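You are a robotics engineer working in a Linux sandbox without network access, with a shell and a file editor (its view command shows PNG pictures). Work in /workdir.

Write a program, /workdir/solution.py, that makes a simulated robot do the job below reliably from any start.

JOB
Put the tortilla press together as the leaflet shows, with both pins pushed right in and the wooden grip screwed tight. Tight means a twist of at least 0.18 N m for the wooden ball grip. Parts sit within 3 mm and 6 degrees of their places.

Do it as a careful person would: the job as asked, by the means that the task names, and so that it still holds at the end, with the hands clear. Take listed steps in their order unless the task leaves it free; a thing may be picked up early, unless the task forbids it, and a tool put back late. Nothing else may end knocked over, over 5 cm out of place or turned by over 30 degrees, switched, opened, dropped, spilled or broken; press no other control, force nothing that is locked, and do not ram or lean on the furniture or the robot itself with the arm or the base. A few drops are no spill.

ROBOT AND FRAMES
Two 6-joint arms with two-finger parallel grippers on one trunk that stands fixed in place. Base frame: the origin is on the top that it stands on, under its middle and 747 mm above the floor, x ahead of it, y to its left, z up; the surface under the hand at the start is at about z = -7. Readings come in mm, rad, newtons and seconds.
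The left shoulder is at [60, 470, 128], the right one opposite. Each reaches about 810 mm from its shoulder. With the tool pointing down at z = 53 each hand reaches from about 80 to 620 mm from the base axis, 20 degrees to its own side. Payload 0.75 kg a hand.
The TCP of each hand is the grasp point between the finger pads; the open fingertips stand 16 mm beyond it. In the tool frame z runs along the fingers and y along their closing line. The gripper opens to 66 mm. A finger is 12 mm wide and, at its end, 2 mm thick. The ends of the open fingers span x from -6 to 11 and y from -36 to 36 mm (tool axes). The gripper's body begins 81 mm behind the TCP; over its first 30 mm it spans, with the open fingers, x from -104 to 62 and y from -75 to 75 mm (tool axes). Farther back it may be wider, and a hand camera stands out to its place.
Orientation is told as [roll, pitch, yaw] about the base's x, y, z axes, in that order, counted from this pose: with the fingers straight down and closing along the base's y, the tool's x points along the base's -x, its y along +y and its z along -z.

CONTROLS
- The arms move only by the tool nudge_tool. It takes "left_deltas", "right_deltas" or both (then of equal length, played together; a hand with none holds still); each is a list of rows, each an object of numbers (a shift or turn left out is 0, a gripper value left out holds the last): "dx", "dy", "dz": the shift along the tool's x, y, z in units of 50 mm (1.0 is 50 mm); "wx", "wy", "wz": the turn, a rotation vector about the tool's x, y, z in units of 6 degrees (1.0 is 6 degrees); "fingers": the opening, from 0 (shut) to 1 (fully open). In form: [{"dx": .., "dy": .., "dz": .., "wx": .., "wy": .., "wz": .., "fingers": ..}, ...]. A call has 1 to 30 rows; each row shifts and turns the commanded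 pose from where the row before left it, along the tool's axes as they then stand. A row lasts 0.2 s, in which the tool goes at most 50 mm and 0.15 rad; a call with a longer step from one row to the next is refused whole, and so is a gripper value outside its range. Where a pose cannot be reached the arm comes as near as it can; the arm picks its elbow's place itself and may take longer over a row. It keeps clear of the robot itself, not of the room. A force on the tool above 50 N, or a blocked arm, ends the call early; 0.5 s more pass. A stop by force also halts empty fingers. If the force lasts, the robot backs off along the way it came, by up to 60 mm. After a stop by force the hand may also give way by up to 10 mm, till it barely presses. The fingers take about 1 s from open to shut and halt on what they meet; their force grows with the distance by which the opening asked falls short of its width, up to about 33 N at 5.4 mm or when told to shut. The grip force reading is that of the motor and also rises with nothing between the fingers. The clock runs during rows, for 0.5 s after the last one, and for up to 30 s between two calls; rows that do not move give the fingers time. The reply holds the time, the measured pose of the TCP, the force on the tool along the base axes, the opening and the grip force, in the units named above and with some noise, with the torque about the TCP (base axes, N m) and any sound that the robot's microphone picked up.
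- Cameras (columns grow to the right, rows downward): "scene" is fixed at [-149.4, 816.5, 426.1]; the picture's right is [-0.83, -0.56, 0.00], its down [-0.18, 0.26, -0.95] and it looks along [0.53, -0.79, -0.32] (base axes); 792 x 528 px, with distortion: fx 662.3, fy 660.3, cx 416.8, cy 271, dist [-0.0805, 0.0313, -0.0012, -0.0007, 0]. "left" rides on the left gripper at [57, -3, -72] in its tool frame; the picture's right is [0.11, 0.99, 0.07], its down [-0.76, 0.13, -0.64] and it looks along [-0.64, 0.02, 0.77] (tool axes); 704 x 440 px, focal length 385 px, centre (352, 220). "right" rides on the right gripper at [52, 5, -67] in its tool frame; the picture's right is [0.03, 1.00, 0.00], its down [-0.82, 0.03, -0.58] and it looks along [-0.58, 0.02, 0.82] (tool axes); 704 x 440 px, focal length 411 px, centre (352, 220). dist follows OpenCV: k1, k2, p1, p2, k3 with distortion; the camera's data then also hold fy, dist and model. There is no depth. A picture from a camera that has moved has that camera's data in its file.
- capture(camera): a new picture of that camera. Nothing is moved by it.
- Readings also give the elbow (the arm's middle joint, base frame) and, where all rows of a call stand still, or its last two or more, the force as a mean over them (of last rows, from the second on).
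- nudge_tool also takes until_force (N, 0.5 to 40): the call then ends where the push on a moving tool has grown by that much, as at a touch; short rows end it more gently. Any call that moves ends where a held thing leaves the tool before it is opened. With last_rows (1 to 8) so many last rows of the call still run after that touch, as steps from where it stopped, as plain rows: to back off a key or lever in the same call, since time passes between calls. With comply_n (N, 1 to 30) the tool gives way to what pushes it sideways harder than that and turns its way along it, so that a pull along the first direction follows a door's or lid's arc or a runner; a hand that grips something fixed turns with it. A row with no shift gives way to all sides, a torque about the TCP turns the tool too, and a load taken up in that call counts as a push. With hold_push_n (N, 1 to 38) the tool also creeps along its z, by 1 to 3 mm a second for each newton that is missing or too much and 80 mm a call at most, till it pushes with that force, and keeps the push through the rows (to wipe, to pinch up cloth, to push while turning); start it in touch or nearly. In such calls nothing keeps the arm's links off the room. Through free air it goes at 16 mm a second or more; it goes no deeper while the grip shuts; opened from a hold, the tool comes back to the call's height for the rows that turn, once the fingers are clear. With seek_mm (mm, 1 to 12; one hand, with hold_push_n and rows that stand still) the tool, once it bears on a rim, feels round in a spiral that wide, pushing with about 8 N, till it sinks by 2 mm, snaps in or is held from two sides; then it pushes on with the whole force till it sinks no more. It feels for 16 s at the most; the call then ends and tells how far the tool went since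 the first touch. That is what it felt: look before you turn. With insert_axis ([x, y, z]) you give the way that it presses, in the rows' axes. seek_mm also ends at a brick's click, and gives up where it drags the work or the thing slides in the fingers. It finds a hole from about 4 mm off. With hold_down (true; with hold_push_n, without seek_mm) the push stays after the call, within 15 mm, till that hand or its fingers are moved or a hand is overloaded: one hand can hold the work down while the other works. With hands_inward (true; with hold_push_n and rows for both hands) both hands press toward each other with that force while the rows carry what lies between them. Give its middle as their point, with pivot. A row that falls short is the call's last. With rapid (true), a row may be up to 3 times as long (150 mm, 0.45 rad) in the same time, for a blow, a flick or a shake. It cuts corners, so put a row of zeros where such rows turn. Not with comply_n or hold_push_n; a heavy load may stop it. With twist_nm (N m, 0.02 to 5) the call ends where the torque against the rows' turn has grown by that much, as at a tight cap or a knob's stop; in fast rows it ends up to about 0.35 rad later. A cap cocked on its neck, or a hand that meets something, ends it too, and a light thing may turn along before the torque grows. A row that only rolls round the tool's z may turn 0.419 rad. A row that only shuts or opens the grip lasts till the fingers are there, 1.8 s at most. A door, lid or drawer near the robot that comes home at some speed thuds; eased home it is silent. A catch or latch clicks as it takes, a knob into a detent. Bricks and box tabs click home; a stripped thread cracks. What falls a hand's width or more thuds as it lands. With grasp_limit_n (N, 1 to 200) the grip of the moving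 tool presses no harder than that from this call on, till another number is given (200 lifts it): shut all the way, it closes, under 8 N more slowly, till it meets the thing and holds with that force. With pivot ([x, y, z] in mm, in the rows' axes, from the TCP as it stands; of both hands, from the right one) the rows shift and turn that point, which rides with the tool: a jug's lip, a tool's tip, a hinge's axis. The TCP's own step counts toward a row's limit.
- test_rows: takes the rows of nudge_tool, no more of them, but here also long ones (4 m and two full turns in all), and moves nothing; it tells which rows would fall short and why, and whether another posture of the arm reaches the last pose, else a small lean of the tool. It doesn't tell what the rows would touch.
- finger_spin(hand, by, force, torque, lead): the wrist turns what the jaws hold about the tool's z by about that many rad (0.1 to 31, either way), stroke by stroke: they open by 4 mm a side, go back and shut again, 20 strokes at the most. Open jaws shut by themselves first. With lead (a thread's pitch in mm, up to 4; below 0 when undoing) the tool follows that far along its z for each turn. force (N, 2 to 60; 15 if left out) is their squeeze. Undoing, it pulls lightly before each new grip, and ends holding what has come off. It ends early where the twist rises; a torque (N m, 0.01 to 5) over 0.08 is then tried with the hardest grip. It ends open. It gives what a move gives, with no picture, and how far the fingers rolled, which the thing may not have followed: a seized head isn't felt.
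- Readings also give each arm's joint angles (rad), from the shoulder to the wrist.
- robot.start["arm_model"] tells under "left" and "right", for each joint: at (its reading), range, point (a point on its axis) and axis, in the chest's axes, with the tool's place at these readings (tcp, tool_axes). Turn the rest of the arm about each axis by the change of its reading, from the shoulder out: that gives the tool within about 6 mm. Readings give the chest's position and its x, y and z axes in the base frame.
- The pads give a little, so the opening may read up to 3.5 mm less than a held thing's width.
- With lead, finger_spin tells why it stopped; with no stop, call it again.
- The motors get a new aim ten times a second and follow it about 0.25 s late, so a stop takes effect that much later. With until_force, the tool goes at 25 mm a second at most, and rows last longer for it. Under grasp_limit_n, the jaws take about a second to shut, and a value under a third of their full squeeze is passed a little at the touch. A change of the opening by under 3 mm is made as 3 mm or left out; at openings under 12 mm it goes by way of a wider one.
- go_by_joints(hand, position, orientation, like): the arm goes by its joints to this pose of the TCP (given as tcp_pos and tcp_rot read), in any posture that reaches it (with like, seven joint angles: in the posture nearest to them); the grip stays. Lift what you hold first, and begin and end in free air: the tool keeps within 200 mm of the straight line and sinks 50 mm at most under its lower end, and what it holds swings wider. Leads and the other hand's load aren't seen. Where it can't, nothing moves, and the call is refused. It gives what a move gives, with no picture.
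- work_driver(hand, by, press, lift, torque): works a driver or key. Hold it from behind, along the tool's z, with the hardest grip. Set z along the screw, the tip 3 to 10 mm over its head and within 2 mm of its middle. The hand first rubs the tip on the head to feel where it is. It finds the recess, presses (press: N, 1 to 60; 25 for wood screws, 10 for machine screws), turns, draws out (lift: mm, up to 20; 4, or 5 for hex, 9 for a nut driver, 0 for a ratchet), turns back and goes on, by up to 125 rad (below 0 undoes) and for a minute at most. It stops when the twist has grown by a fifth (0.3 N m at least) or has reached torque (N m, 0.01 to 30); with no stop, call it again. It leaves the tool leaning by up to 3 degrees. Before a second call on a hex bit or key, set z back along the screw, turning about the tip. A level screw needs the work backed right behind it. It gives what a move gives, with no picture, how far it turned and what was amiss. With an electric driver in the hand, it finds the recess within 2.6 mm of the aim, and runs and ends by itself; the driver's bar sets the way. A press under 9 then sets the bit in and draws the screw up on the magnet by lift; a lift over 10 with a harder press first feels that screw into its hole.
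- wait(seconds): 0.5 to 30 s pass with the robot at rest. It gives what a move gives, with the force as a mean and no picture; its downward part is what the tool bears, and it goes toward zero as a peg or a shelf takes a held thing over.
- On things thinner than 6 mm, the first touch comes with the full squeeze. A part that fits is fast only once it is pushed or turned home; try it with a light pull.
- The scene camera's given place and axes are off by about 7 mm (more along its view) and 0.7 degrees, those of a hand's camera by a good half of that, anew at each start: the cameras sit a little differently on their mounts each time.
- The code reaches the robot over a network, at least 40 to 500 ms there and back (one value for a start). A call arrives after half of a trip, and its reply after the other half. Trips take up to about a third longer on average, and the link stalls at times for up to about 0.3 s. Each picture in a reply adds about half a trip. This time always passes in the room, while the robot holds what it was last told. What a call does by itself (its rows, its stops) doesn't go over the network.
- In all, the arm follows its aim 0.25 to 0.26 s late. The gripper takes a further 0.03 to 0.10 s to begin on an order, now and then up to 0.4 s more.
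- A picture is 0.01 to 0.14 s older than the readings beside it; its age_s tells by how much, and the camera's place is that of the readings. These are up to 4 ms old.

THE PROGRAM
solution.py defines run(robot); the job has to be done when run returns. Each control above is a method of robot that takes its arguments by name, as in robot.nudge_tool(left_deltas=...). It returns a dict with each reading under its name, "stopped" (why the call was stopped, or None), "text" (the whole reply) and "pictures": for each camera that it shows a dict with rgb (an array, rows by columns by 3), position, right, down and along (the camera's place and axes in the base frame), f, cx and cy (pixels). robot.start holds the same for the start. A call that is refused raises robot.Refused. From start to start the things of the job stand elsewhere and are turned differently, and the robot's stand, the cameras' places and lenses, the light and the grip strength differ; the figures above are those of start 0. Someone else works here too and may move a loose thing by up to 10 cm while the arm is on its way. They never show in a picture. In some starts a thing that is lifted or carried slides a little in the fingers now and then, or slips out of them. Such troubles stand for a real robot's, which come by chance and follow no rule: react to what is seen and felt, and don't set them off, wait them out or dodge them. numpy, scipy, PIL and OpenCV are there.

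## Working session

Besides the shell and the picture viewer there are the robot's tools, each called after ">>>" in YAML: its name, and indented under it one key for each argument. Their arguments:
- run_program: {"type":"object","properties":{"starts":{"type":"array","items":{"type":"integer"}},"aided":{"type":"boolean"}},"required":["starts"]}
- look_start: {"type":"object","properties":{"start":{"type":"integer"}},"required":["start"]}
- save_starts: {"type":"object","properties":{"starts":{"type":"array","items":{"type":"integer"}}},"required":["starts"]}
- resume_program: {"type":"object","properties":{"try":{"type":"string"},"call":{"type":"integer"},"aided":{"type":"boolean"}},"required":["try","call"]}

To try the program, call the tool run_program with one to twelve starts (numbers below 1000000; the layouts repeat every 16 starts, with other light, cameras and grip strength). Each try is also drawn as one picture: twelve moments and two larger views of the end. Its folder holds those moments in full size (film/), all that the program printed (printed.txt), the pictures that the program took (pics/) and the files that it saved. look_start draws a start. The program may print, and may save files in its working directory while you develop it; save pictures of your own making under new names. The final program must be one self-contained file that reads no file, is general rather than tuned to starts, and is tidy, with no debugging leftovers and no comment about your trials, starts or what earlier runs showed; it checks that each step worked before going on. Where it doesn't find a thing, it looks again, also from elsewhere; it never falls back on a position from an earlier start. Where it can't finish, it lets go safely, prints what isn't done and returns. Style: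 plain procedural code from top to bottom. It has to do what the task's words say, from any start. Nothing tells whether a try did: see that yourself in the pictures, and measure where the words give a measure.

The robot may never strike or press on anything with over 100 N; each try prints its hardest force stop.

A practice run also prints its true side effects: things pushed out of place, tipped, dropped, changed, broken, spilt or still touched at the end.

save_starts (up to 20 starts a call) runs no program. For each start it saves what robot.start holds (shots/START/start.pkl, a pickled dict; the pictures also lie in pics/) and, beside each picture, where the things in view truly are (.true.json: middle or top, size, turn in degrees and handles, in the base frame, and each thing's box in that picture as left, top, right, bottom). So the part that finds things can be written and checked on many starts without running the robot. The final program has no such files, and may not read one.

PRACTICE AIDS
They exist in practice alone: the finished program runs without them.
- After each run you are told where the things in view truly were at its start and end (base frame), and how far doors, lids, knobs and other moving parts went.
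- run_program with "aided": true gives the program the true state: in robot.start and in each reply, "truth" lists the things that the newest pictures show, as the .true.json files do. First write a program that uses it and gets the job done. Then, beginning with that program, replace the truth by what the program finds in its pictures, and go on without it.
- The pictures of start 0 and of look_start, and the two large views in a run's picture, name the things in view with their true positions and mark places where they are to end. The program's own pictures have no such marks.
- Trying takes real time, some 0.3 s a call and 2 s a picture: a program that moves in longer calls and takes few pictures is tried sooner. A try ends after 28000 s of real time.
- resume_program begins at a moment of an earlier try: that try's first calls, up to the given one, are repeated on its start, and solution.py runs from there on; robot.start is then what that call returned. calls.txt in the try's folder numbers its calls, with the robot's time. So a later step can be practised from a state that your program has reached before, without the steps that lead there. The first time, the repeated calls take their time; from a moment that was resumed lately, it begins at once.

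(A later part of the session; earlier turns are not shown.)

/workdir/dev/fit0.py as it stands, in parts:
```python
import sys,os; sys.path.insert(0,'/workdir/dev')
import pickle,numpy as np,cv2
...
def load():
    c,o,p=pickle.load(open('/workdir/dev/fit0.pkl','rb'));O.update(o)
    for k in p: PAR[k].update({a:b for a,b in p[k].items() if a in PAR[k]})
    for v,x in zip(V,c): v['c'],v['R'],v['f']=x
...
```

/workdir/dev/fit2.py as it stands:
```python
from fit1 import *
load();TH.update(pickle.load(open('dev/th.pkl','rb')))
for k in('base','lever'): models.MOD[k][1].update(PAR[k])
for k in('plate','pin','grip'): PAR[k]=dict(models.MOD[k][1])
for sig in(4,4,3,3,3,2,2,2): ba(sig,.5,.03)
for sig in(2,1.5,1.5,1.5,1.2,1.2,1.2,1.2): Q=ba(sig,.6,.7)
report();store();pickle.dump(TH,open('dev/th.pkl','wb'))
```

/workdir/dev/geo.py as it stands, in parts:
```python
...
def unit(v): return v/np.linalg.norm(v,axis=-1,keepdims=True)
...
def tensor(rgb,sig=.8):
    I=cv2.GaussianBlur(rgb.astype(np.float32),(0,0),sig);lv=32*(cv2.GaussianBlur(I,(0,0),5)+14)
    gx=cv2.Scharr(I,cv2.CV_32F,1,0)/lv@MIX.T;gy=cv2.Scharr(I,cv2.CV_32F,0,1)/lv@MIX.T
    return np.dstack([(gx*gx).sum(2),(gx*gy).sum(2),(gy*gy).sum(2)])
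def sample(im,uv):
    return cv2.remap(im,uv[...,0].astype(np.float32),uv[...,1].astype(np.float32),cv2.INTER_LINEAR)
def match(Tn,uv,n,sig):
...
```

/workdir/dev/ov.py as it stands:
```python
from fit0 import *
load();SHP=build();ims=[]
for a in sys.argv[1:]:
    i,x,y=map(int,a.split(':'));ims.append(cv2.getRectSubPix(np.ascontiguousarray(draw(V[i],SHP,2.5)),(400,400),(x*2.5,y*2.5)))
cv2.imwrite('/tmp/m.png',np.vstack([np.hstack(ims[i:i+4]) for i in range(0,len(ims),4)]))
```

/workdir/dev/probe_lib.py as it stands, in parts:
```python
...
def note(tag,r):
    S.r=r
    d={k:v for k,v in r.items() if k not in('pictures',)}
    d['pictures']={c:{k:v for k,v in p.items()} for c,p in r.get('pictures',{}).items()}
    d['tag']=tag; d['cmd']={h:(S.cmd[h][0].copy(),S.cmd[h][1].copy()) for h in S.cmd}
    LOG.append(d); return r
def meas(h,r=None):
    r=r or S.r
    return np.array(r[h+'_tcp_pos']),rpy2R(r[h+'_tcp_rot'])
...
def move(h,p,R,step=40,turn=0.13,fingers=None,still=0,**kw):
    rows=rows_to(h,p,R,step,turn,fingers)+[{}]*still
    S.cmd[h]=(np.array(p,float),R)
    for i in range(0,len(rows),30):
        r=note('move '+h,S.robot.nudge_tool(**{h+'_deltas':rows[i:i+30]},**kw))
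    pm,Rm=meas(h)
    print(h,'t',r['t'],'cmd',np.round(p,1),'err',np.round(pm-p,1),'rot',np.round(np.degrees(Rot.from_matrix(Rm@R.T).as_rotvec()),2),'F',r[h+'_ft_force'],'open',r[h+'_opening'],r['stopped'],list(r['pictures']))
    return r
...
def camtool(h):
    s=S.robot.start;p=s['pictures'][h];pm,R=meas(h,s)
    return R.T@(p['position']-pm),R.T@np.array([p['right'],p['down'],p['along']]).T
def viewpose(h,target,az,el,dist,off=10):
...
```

View /tmp/m.png

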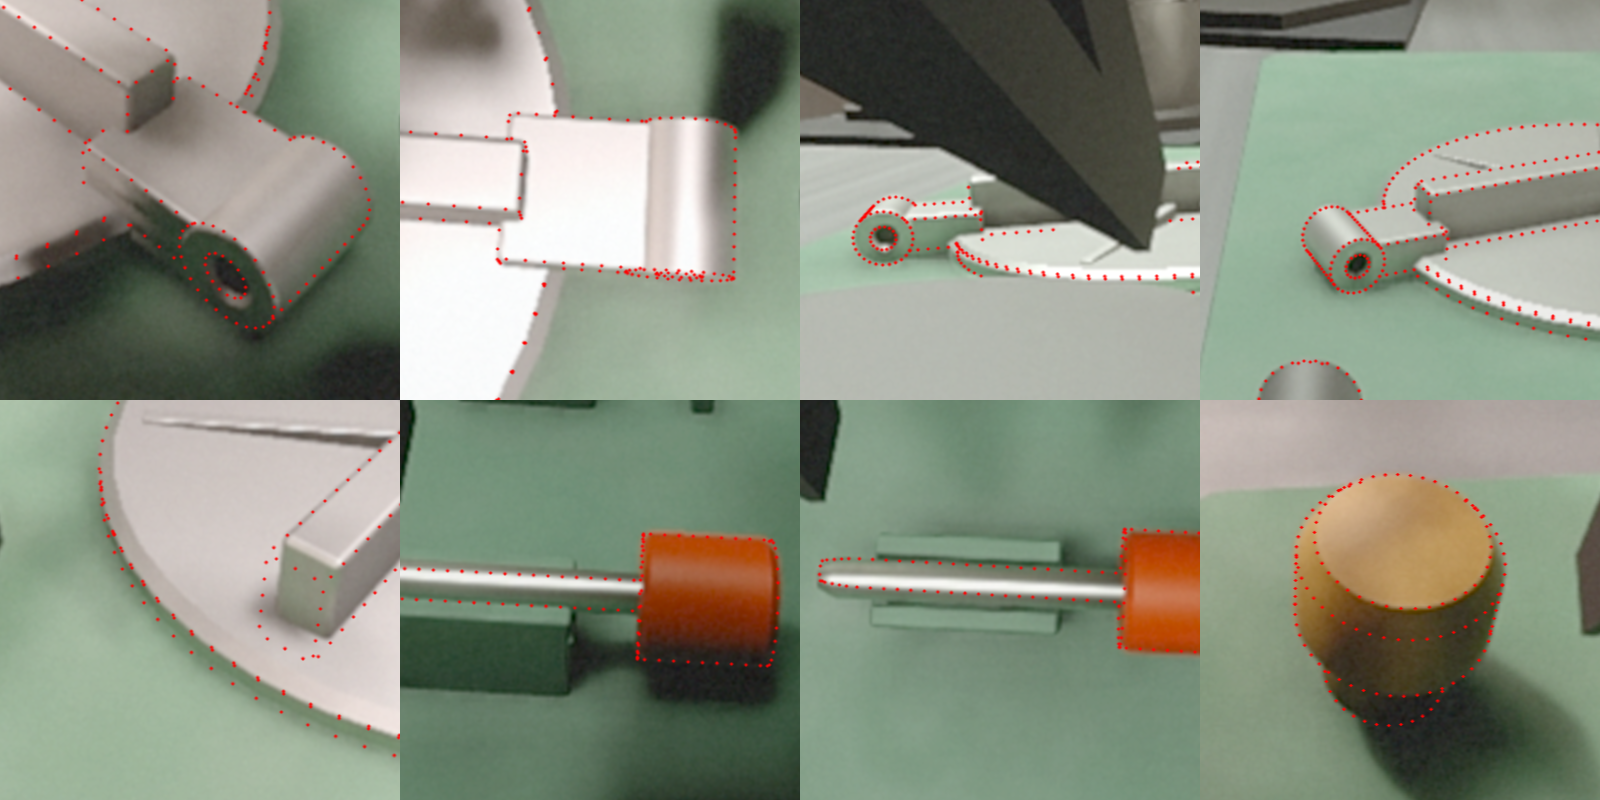

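```bash
cd /workdir; python3 - <<'E'
import re
s=open('dev/models.py').read()
s=re.sub(r'PP=dict.*','PP=dict(R=79,t=3.6,R2=76.3,t2=5.8,rw=5.7,ry0=64,ry1=71.3,rz=24.8,kx=12.1,ky=97.2,kz=9.1,kr=8.8,ny=68,nz0=4,nz1=14.2,hole=4.1)',s)
s=re.sub(r'PN=dict.*','PN=dict(hr=8.8,hl=8.8,hb=8.9,sr=3.3,t0=49,t1=54,tr=1.8)',s)
open('dev/models.py','w').write(s)
E
python3 dev/fit2.py | tail -15 | head -11; python3 dev/ov.py 29:370:310 28:370:280 31:300:270 21:330:290;  p=runs/005_start0/pics; F=($(ls $p/*.png | grep -v /000_)); python3 - ${F[@]} <<'E'
import sys,cv2,numpy as np
F=sys.argv[1:];ims=[((cv2.imread(F[i])[::-1,::-1]/255.)**.5*255).astype(np.uint8) for i in(0,3,5,8)]
cv2.imwrite('/tmp/m2.png',np.vstack([np.hstack(ims[:2]),np.hstack(ims[2:])]))
E
```

```text
base R=81.0 dz0=11.5 dz1=18.6 ch=1.0 tz0=10.2 tz1=17.6 lw=22.9 ly1=111.8 hw=22.7 hy1=111.9 ly=97.1 lz=28.6 lr=8.7 lx0=13.5 lx1=23.2 hy=97.4 hz=53.6 hr=8.8 hx0=8.7 hx1=23.0 ls0=107.1 ls1=111.2 lsz=28.3 lsx=14.0 hs0=107.6 hs1=111.5 hsz=53.2 hsx=9.2 hole=4.2 hole2=4.3 cap=2.2 capr=7.1
plate R=79.0 t=4.2 R2=76.4 t2=6.8 rw=5.6 ry0=65.7 ry1=71.1 rz=24.0 kx=12.0 ky=97.3 kz=8.6 kr=8.6 ny=67.6 nz0=3.8 nz1=14.2 hole=4.0
lever w=6.6 z0=-8.6 z1=4.3 er=8.7 ex=7.6 L=201.9 br=12.2 b0=-8.8 b1=5.3 sr=2.6 s1=16.0 hole=4.1
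pin hr=8.6 hl=8.9 hb=9.0 sr=2.4 t0=49.1 t1=53.8 tr=1.6
grip nr=10.1 z1=13.8 r1=12.2 z2=17.2 r=15.6 z3=31.0 r4=13.0 z4=34.6
base [297.81 -45.97   2.5 ] [  0.     0.   -80.02]
plate [261.16 159.19   2.5 ] [ -0.    -0.   121.65]
lever [ 435.39 -177.89   18.13] [ -0.     0.   101.97]
pin1 [ 333.89 -339.4    18.75] [ 0.    1.9  99.77]
pin2 [ 401.5  -398.57   13.17] [-0.    0.02 23.12]
grip [348.11 331.73   2.5 ] [ 0. -0. -0.]
```

View /tmp/m.png

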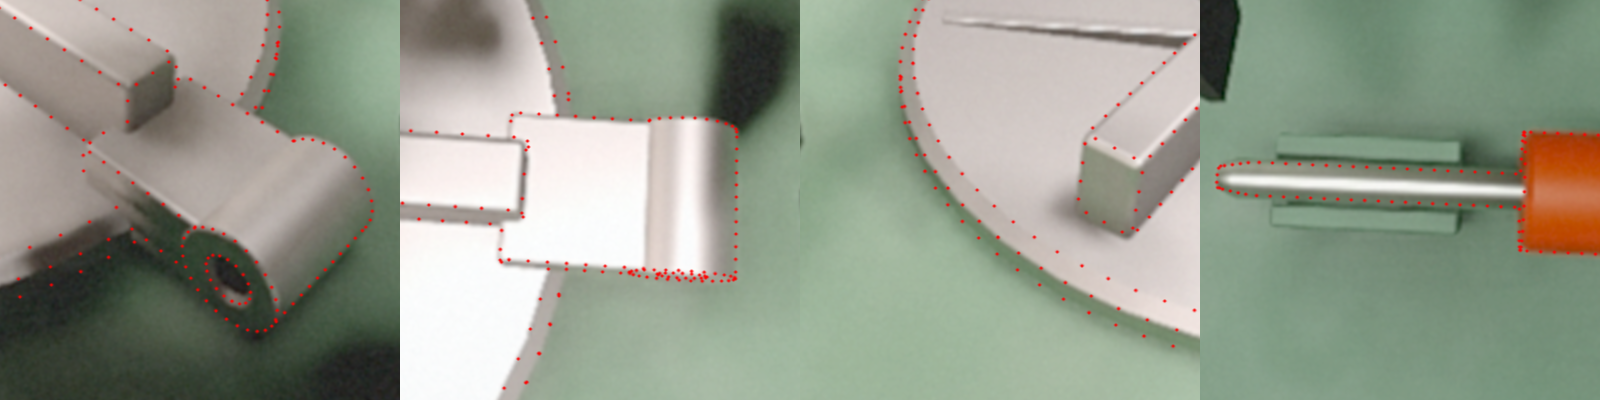

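View /tmp/m2.png

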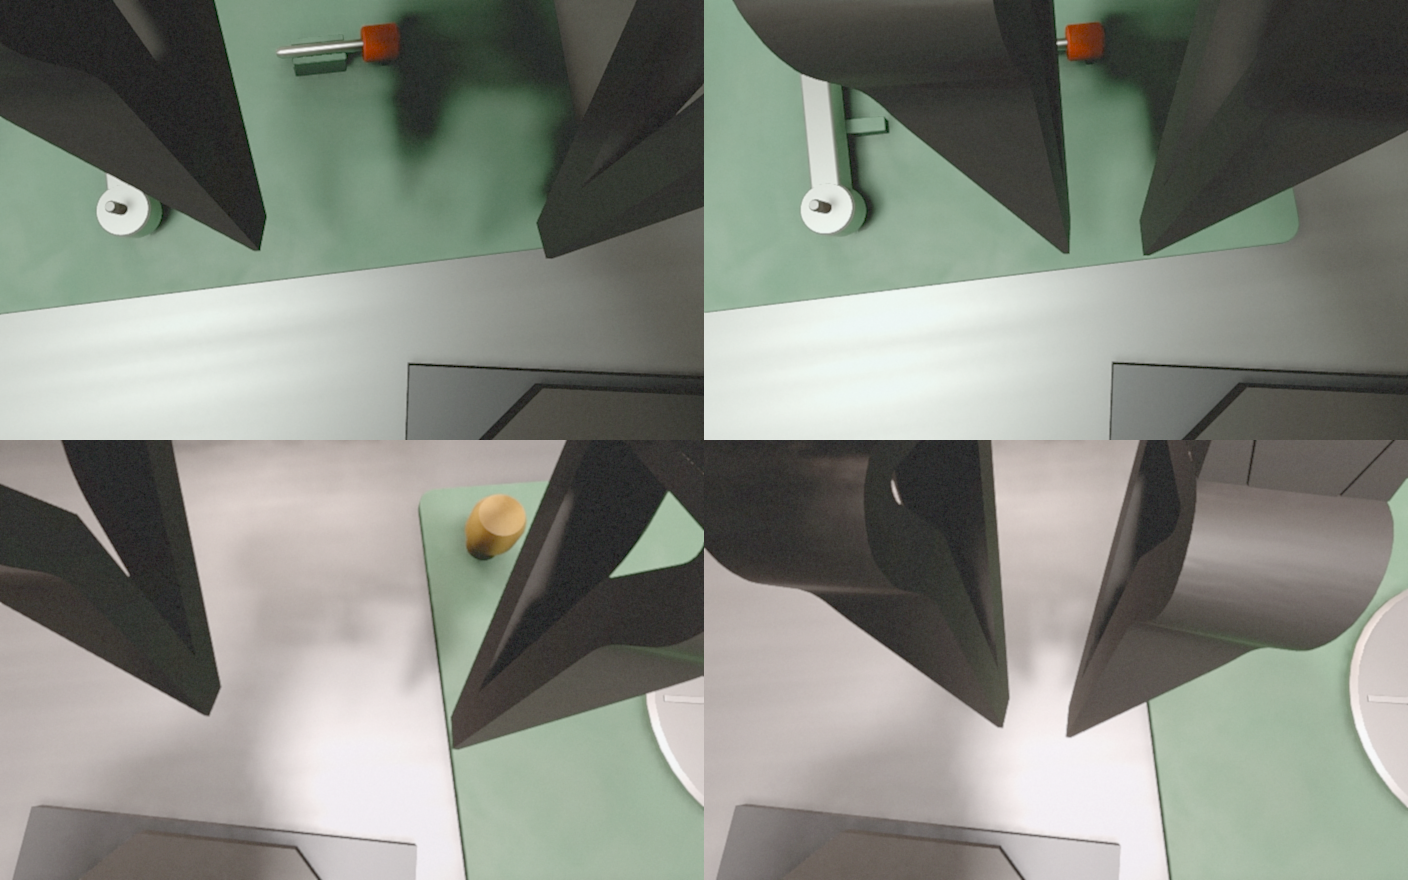

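```bash
cd /workdir
cat > dev/fing.py <<'E'
import sys; sys.path.insert(0,'/workdir/dev')
import pickle,numpy as np,cv2
from probe_lib import Rot,meas
from geo import *
np.set_printoptions(precision=2,suppress=True,linewidth=200)
V=[]
def addv(key,p,r,h):
    pm,R=meas(h,r);V.append(dict(key=key,rgb=p['rgb'],T=tensor(p['rgb']),f=p['f'],c=R.T@(p['position']-pm),R=R.T@Rot.from_matrix(np.array([p['right'],p['down'],p['along']]).T).as_matrix(),o=r[h+'_opening']))
for s in range(16):
    d=pickle.load(open(f'shots/{s}/start.pkl','rb'))
    for h in('left','right'): addv((s,h),d['pictures'][h],d,h)
L=pickle.load(open('runs/005_start0/log.pkl','rb'))
for i,d in enumerate(L):
    if d['tag'].startswith('cap') and L[i-1][d['tag'][4:]+'_opening']>5: h=d['tag'][4:];addv((0,h),d['pictures'][h],L[i-1],h);print(L[i-1][h+'_opening'],V[-1]['c'])
print(V[0]['c'],V[1]['c'])
# a0x a0y a0z a1x a1y b0x b0y b0z c0x c0y c1x c1y
F0=np.array([-6,0,16,-14,0,6,0,16,6,2,12,16.]);F=F0.copy()
def pts(F,o):
    a0=F[0:3];a1=np.r_[F[3:5],-25];b0=F[5:8];c0=np.r_[F[8:10],16];c1=np.r_[F[10:12],-18];P=[];T=[]
    for s in(1,-1):
        for u,v,n in((a0,a1,24),(a0,b0,10),(c0,c1,24)):
            t=np.linspace(.08,.92,n)[:,None];P.append((u+t*(v-u)+[0,o/2,0])*[1,s,1]);T.append(np.tile((v-u)*[1,s,1],(n,1)))
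    return np.vstack(P),np.vstack(T)
CC=np.array([351.5,219.5])
def proj(v,m,P):
    X=(P-v['c']-m[:3])@(Rot.from_rotvec(m[3:]).as_matrix()@v['R']);return X[...,:2]/X[...,2:]*v['f']+CC
keys=sorted({v['key'] for v in V});M={k:np.zeros(6) for k in keys}
# seed from hand-read corners
from scipy.optimize import least_squares
seed=[(32,1,(266,216),(260,250),(215,0),(0,114)),(32,-1,(538,225),(546,258),(632,0),(703,198)),(36,1,(220,246),(209,275),(172,0),(0,149)),(36,-1,(453,277),(454,309),(571,0),(703,235)),
(35,1,(365,217),(365,253),(349,0),(180,95)),(35,-1,(437,220),(439,255),(487,0),(703,131)),(39,1,(305,256),(299,287),(284,0),(105,152)),(39,-1,(366,264),(363,296),(438,0),(548,208))]
M[(0,'right')]=np.array([3.3,4.1,1.1,0,0,0]);M[(0,'left')]=np.array([2.75,-.5,-5,0,0,0])
def res(x):
    F=x[:12];r=list((F-F0)/[1,.3,.3,30,3,1,.3,.3,1,1,30,30])
    for i,s,A,B,A1,C1 in seed:
        v=V[i];m=np.r_[x[12:15] if i<36 else x[15:18],0,0,0];pr=lambda p:np.array([703,439])-proj(v,m,(np.array(p)+[0,v['o']/2,0])*[1,s,1])
        r+=list(pr(F[0:3])-A)+list(pr(F[5:8])-B)
        for u,w,z in((F[0:3],np.r_[F[3:5],-25],A1),(np.r_[F[8:10],16],np.r_[F[10:12],-18],C1)):
            t=unit(pr(w)-pr(u));e=z-pr(u);r.append(t[0]*e[1]-t[1]*e[0])
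    return r
s=least_squares(res,np.r_[F,M[(0,'right')][:3],M[(0,'left')][:3]]);print(s.x,np.std(s.fun));F=s.x[:12]
g=np.arange(-8,8.1,.7);G=np.array([[a,b,c] for a in g for b in g for c in g])
for k in keys:
    sc=0
    for v in V:
        if v['key']!=k: continue
        T=v['T'];tr=T[...,0]+T[...,2]+.03**2;A=cv2.GaussianBlur(np.dstack([(T[...,0]-T[...,2])/tr,2*T[...,1]/tr]),(0,0),1.5)
        P,Tn=pts(F,v['o']);z=np.zeros(6);n=unit(proj(v,z,P+.001*Tn)-proj(v,z,P))[:,::-1]*[1,-1]
        sc=sc+(sample(A,proj(v,z,P-G[:,None]))*np.c_[n[:,0]**2-n[:,1]**2,2*n[:,0]*n[:,1]]).sum((1,2))
    M[k]=np.r_[G[sc.argmax()],0,0,0]
for sig in(4,3,3,2,2,1.5,1,1,1):
    n=12+6*len(keys);H=np.zeros((n,n));b=np.zeros(n);RS=[];Q=[]
    def acc(ix,J,r,w): H[np.ix_(ix,ix)]+=J.T@(J*w[:,None]);b[ix]+=J.T@(w*r)
    for v in V:
        m=M[v['key']];P,Tn=pts(F,v['o']);uv=proj(v,m,P);nn=unit(proj(v,m,P+.001*Tn)-uv)[:,::-1]*[1,-1];d,w=match(v['T'],uv,nn,sig);RS+=list(d[w>.5]);Q.append(w.mean())
        J=np.array([((proj(v,m+e[12:],pts(F+e[:12],v['o'])[0])-uv)*nn).sum(1)/1e-5 for e in np.eye(18)*1e-5]).T
        acc(np.r_[np.arange(12),12+6*keys.index(v['key'])+np.arange(6)],J,d,w/sig**2)
    acc(np.arange(12),np.eye(12),F0-F,1/np.array([3,2,3,30,5,3,2,3,1,3,30,30.])**2)
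    for i,k in enumerate(keys): acc(12+6*i+np.arange(6),np.eye(6),-M[k],1/np.r_[[2.5]*3,[.004]*3]**2)
    x=np.linalg.solve(H,b);F=F+x[:12]
    for i,k in enumerate(keys): M[k]=M[k]+x[12+6*i:18+6*i]
print(F,np.std(RS),np.array(Q));A=np.array(list(M.values()));print(A.mean(0),A.std(0)*[1,1,1,1e3,1e3,1e3],abs(A).max(0),M[(0,'left')],M[(0,'right')])
pickle.dump((V,M,F),open('/tmp/fing.pkl','wb'))
E
python3 dev/fing.py
```

```text
65.9 [ 53.74   5.77 -67.63]
50.0 [ 53.83   5.79 -67.44]
33.1 [ 53.43   5.89 -67.45]
16.9 [ 53.56   5.79 -67.34]
65.9 [ 56.22  -4.8  -72.  ]
50.0 [ 56.04  -4.71 -72.02]
33.1 [ 56.04  -4.71 -72.02]
16.9 [ 56.12  -4.69 -71.97]
[ 56.18  -4.59 -71.94] [ 53.67   5.82 -67.12]
[ -3.57   0.11  15.99 -19.39   4.41   6.24   0.03  16.09   3.33   1.43  12.67  15.18   1.27   4.66   1.53   0.09  -0.59  -2.65] 2.0963558236419453
[ -1.89  -0.02  16.32 -16.44   3.94   5.99   0.07  16.46   8.17   1.46  15.11  16.16] 0.31214259692853646 [0.88 0.87 0.88 0.87 0.87 0.9  0.92 0.87 0.91 0.9  0.85 0.9  0.91 0.9  0.91 0.88 0.91 0.68 0.91 0.92 0.79 0.86 0.92 0.9  0.92 0.91 0.91 0.91 0.92 0.89 0.91 0.88 0.84 0.89 0.89 0.9  0.92 0.9  0.91
 0.91]
[-0.51  0.55 -0.1  -0.   -0.   -0.  ] [3.49 2.23 4.65 3.85 2.81 6.1 ] [6.29 5.49 9.39 0.01 0.01 0.03] [ 2.08 -0.81 -3.6  -0.    0.    0.  ] [ 2.52  4.48  1.24 -0.    0.01  0.  ]
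```

```bash
cd /workdir
cat > /tmp/h.py <<'E'
import sys; sys.path.insert(0,'/workdir/dev')
import pickle,numpy as np,cv2
from probe_lib import Rot
V,M,F=pickle.load(open('/tmp/fing.pkl','rb'))
CC=np.array([351.5,219.5])
def proj(v,m,P):
    X=(P-[.5,0,0]-v['c']-m[:3])@(Rot.from_rotvec(m[3:]).as_matrix()@v['R']);return X[...,:2]/X[...,2:]*v['f']+CC
H1=np.array([(-1.4,0,16.3),(6.5,0,16.5),(7,1.5,16),(-26,6.6,-54),(16.4,17.8,-22),(16.4,4,-22),(-26,34,-54)])
H2=np.array([(18,6,-28),(18,22,-28),(10,30,-34),(-10,44,-50),(-24,8,-54),(20,22,-50),(20,7,-50)])
ims=[]
for i in(32,34,35,37,38,39,4,13,25):
    v=V[i];im=((v['rgb'][:,:,::-1]/255.)**.5*255).astype(np.uint8).copy()
    for H in(H1,H2):
        for s in(1,-1): cv2.polylines(im,[cv2.convexHull(proj(v,M[v['key']],(H+[0,v['o']/2,0])*[1,s,1]).astype(np.int32))],True,(0,0,255),2)
    ims.append(cv2.resize(im[::-1,::-1],None,fx=.5,fy=.5,interpolation=cv2.INTER_AREA))
cv2.imwrite('/tmp/m.png',np.vstack([np.hstack(ims[i:i+3]) for i in(0,3,6)]))
E
python3 /tmp/h.py
```

```text
(no output)
```

View /tmp/m.png

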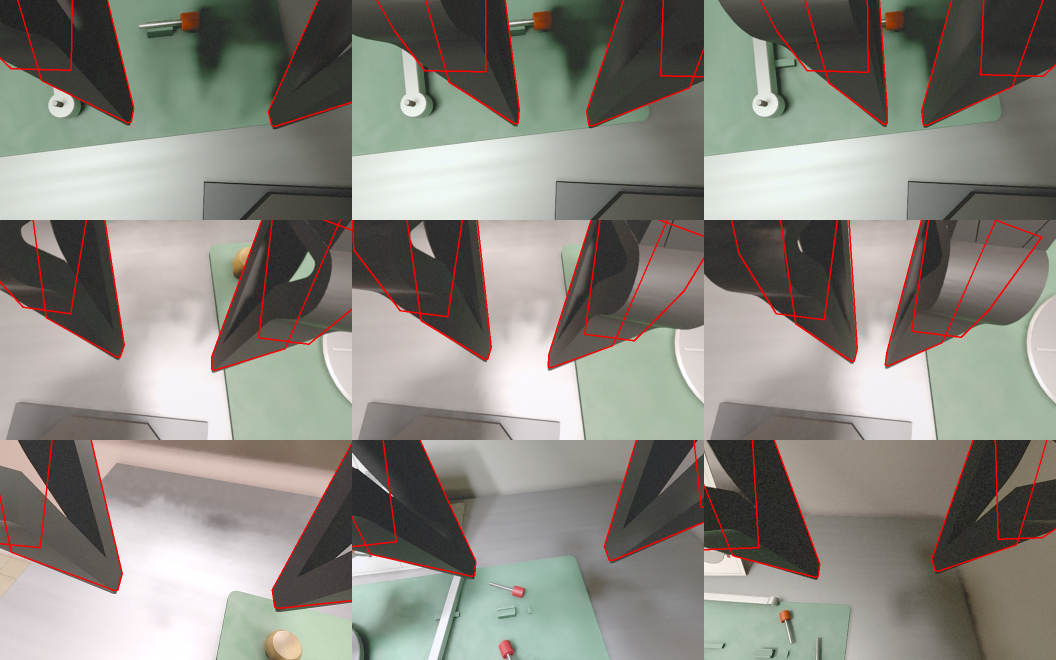

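>>> save_starts:
  starts: [16,23,30]

```text
shots/16: start.pkl, pics/000_scene.true.json, pics/000_right.true.json, pics/000_left.true.json
shots/23: start.pkl, pics/000_scene.true.json, pics/000_right.true.json, pics/000_left.true.json
shots/30: start.pkl, pics/000_scene.true.json, pics/000_right.true.json, pics/000_left.true.json
```

```bash
cd /workdir; python3 - <<'E' | sed 's/\.0//g; s/, / /g'
import json
for s in (16,23,30):
    print(s,[(t['name'][-5:],t['centre'],t['size'][0],t['yaw'],t['tilt']) for t in json.load(open(f'shots/{s}/pics/000_scene.true.json'))['things'] if 'size' in t])
E
```

```text
16 [(' base' [298 -46 34] 162 -80 0) ('plate' [251 152 15] 158 121 0) ('e pin' [330 -316 17] 63 -80 0) ('lever' [335 -199 22] 26 102 0) ('e pin' [422 -388 11] 63 -157 0) (' grip' [351 332 20] 32 -158 0)]
23 [(' base' [314 -23 38] 176 -80 0) ('plate' [271 190 17] 172 -125 0) ('e pin' [389 -361 13] 69 44 0) ('lever' [407 -179 24] 28 119 3) ('e pin' [467 -354 13] 69 98 0) (' grip' [263 439 13] 34 174 174) ('board' [319 -28 6] 782 -77 0)]
30 [(' base' [316 -7 34] 171 -104 0) ('plate' [406 203 14] 167 43 0) ('e pin' [298 -248 10] 67 18 0) ('lever' [348 -127 21] 27 -97 0) ('e pin' [372 -312 10] 67 133 0) (' grip' [468 509 10] 33 -125 174) ('board' [335 38 4] 808 -95 0) ('aflet' [605 40 124] 420 -97 0)]
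```

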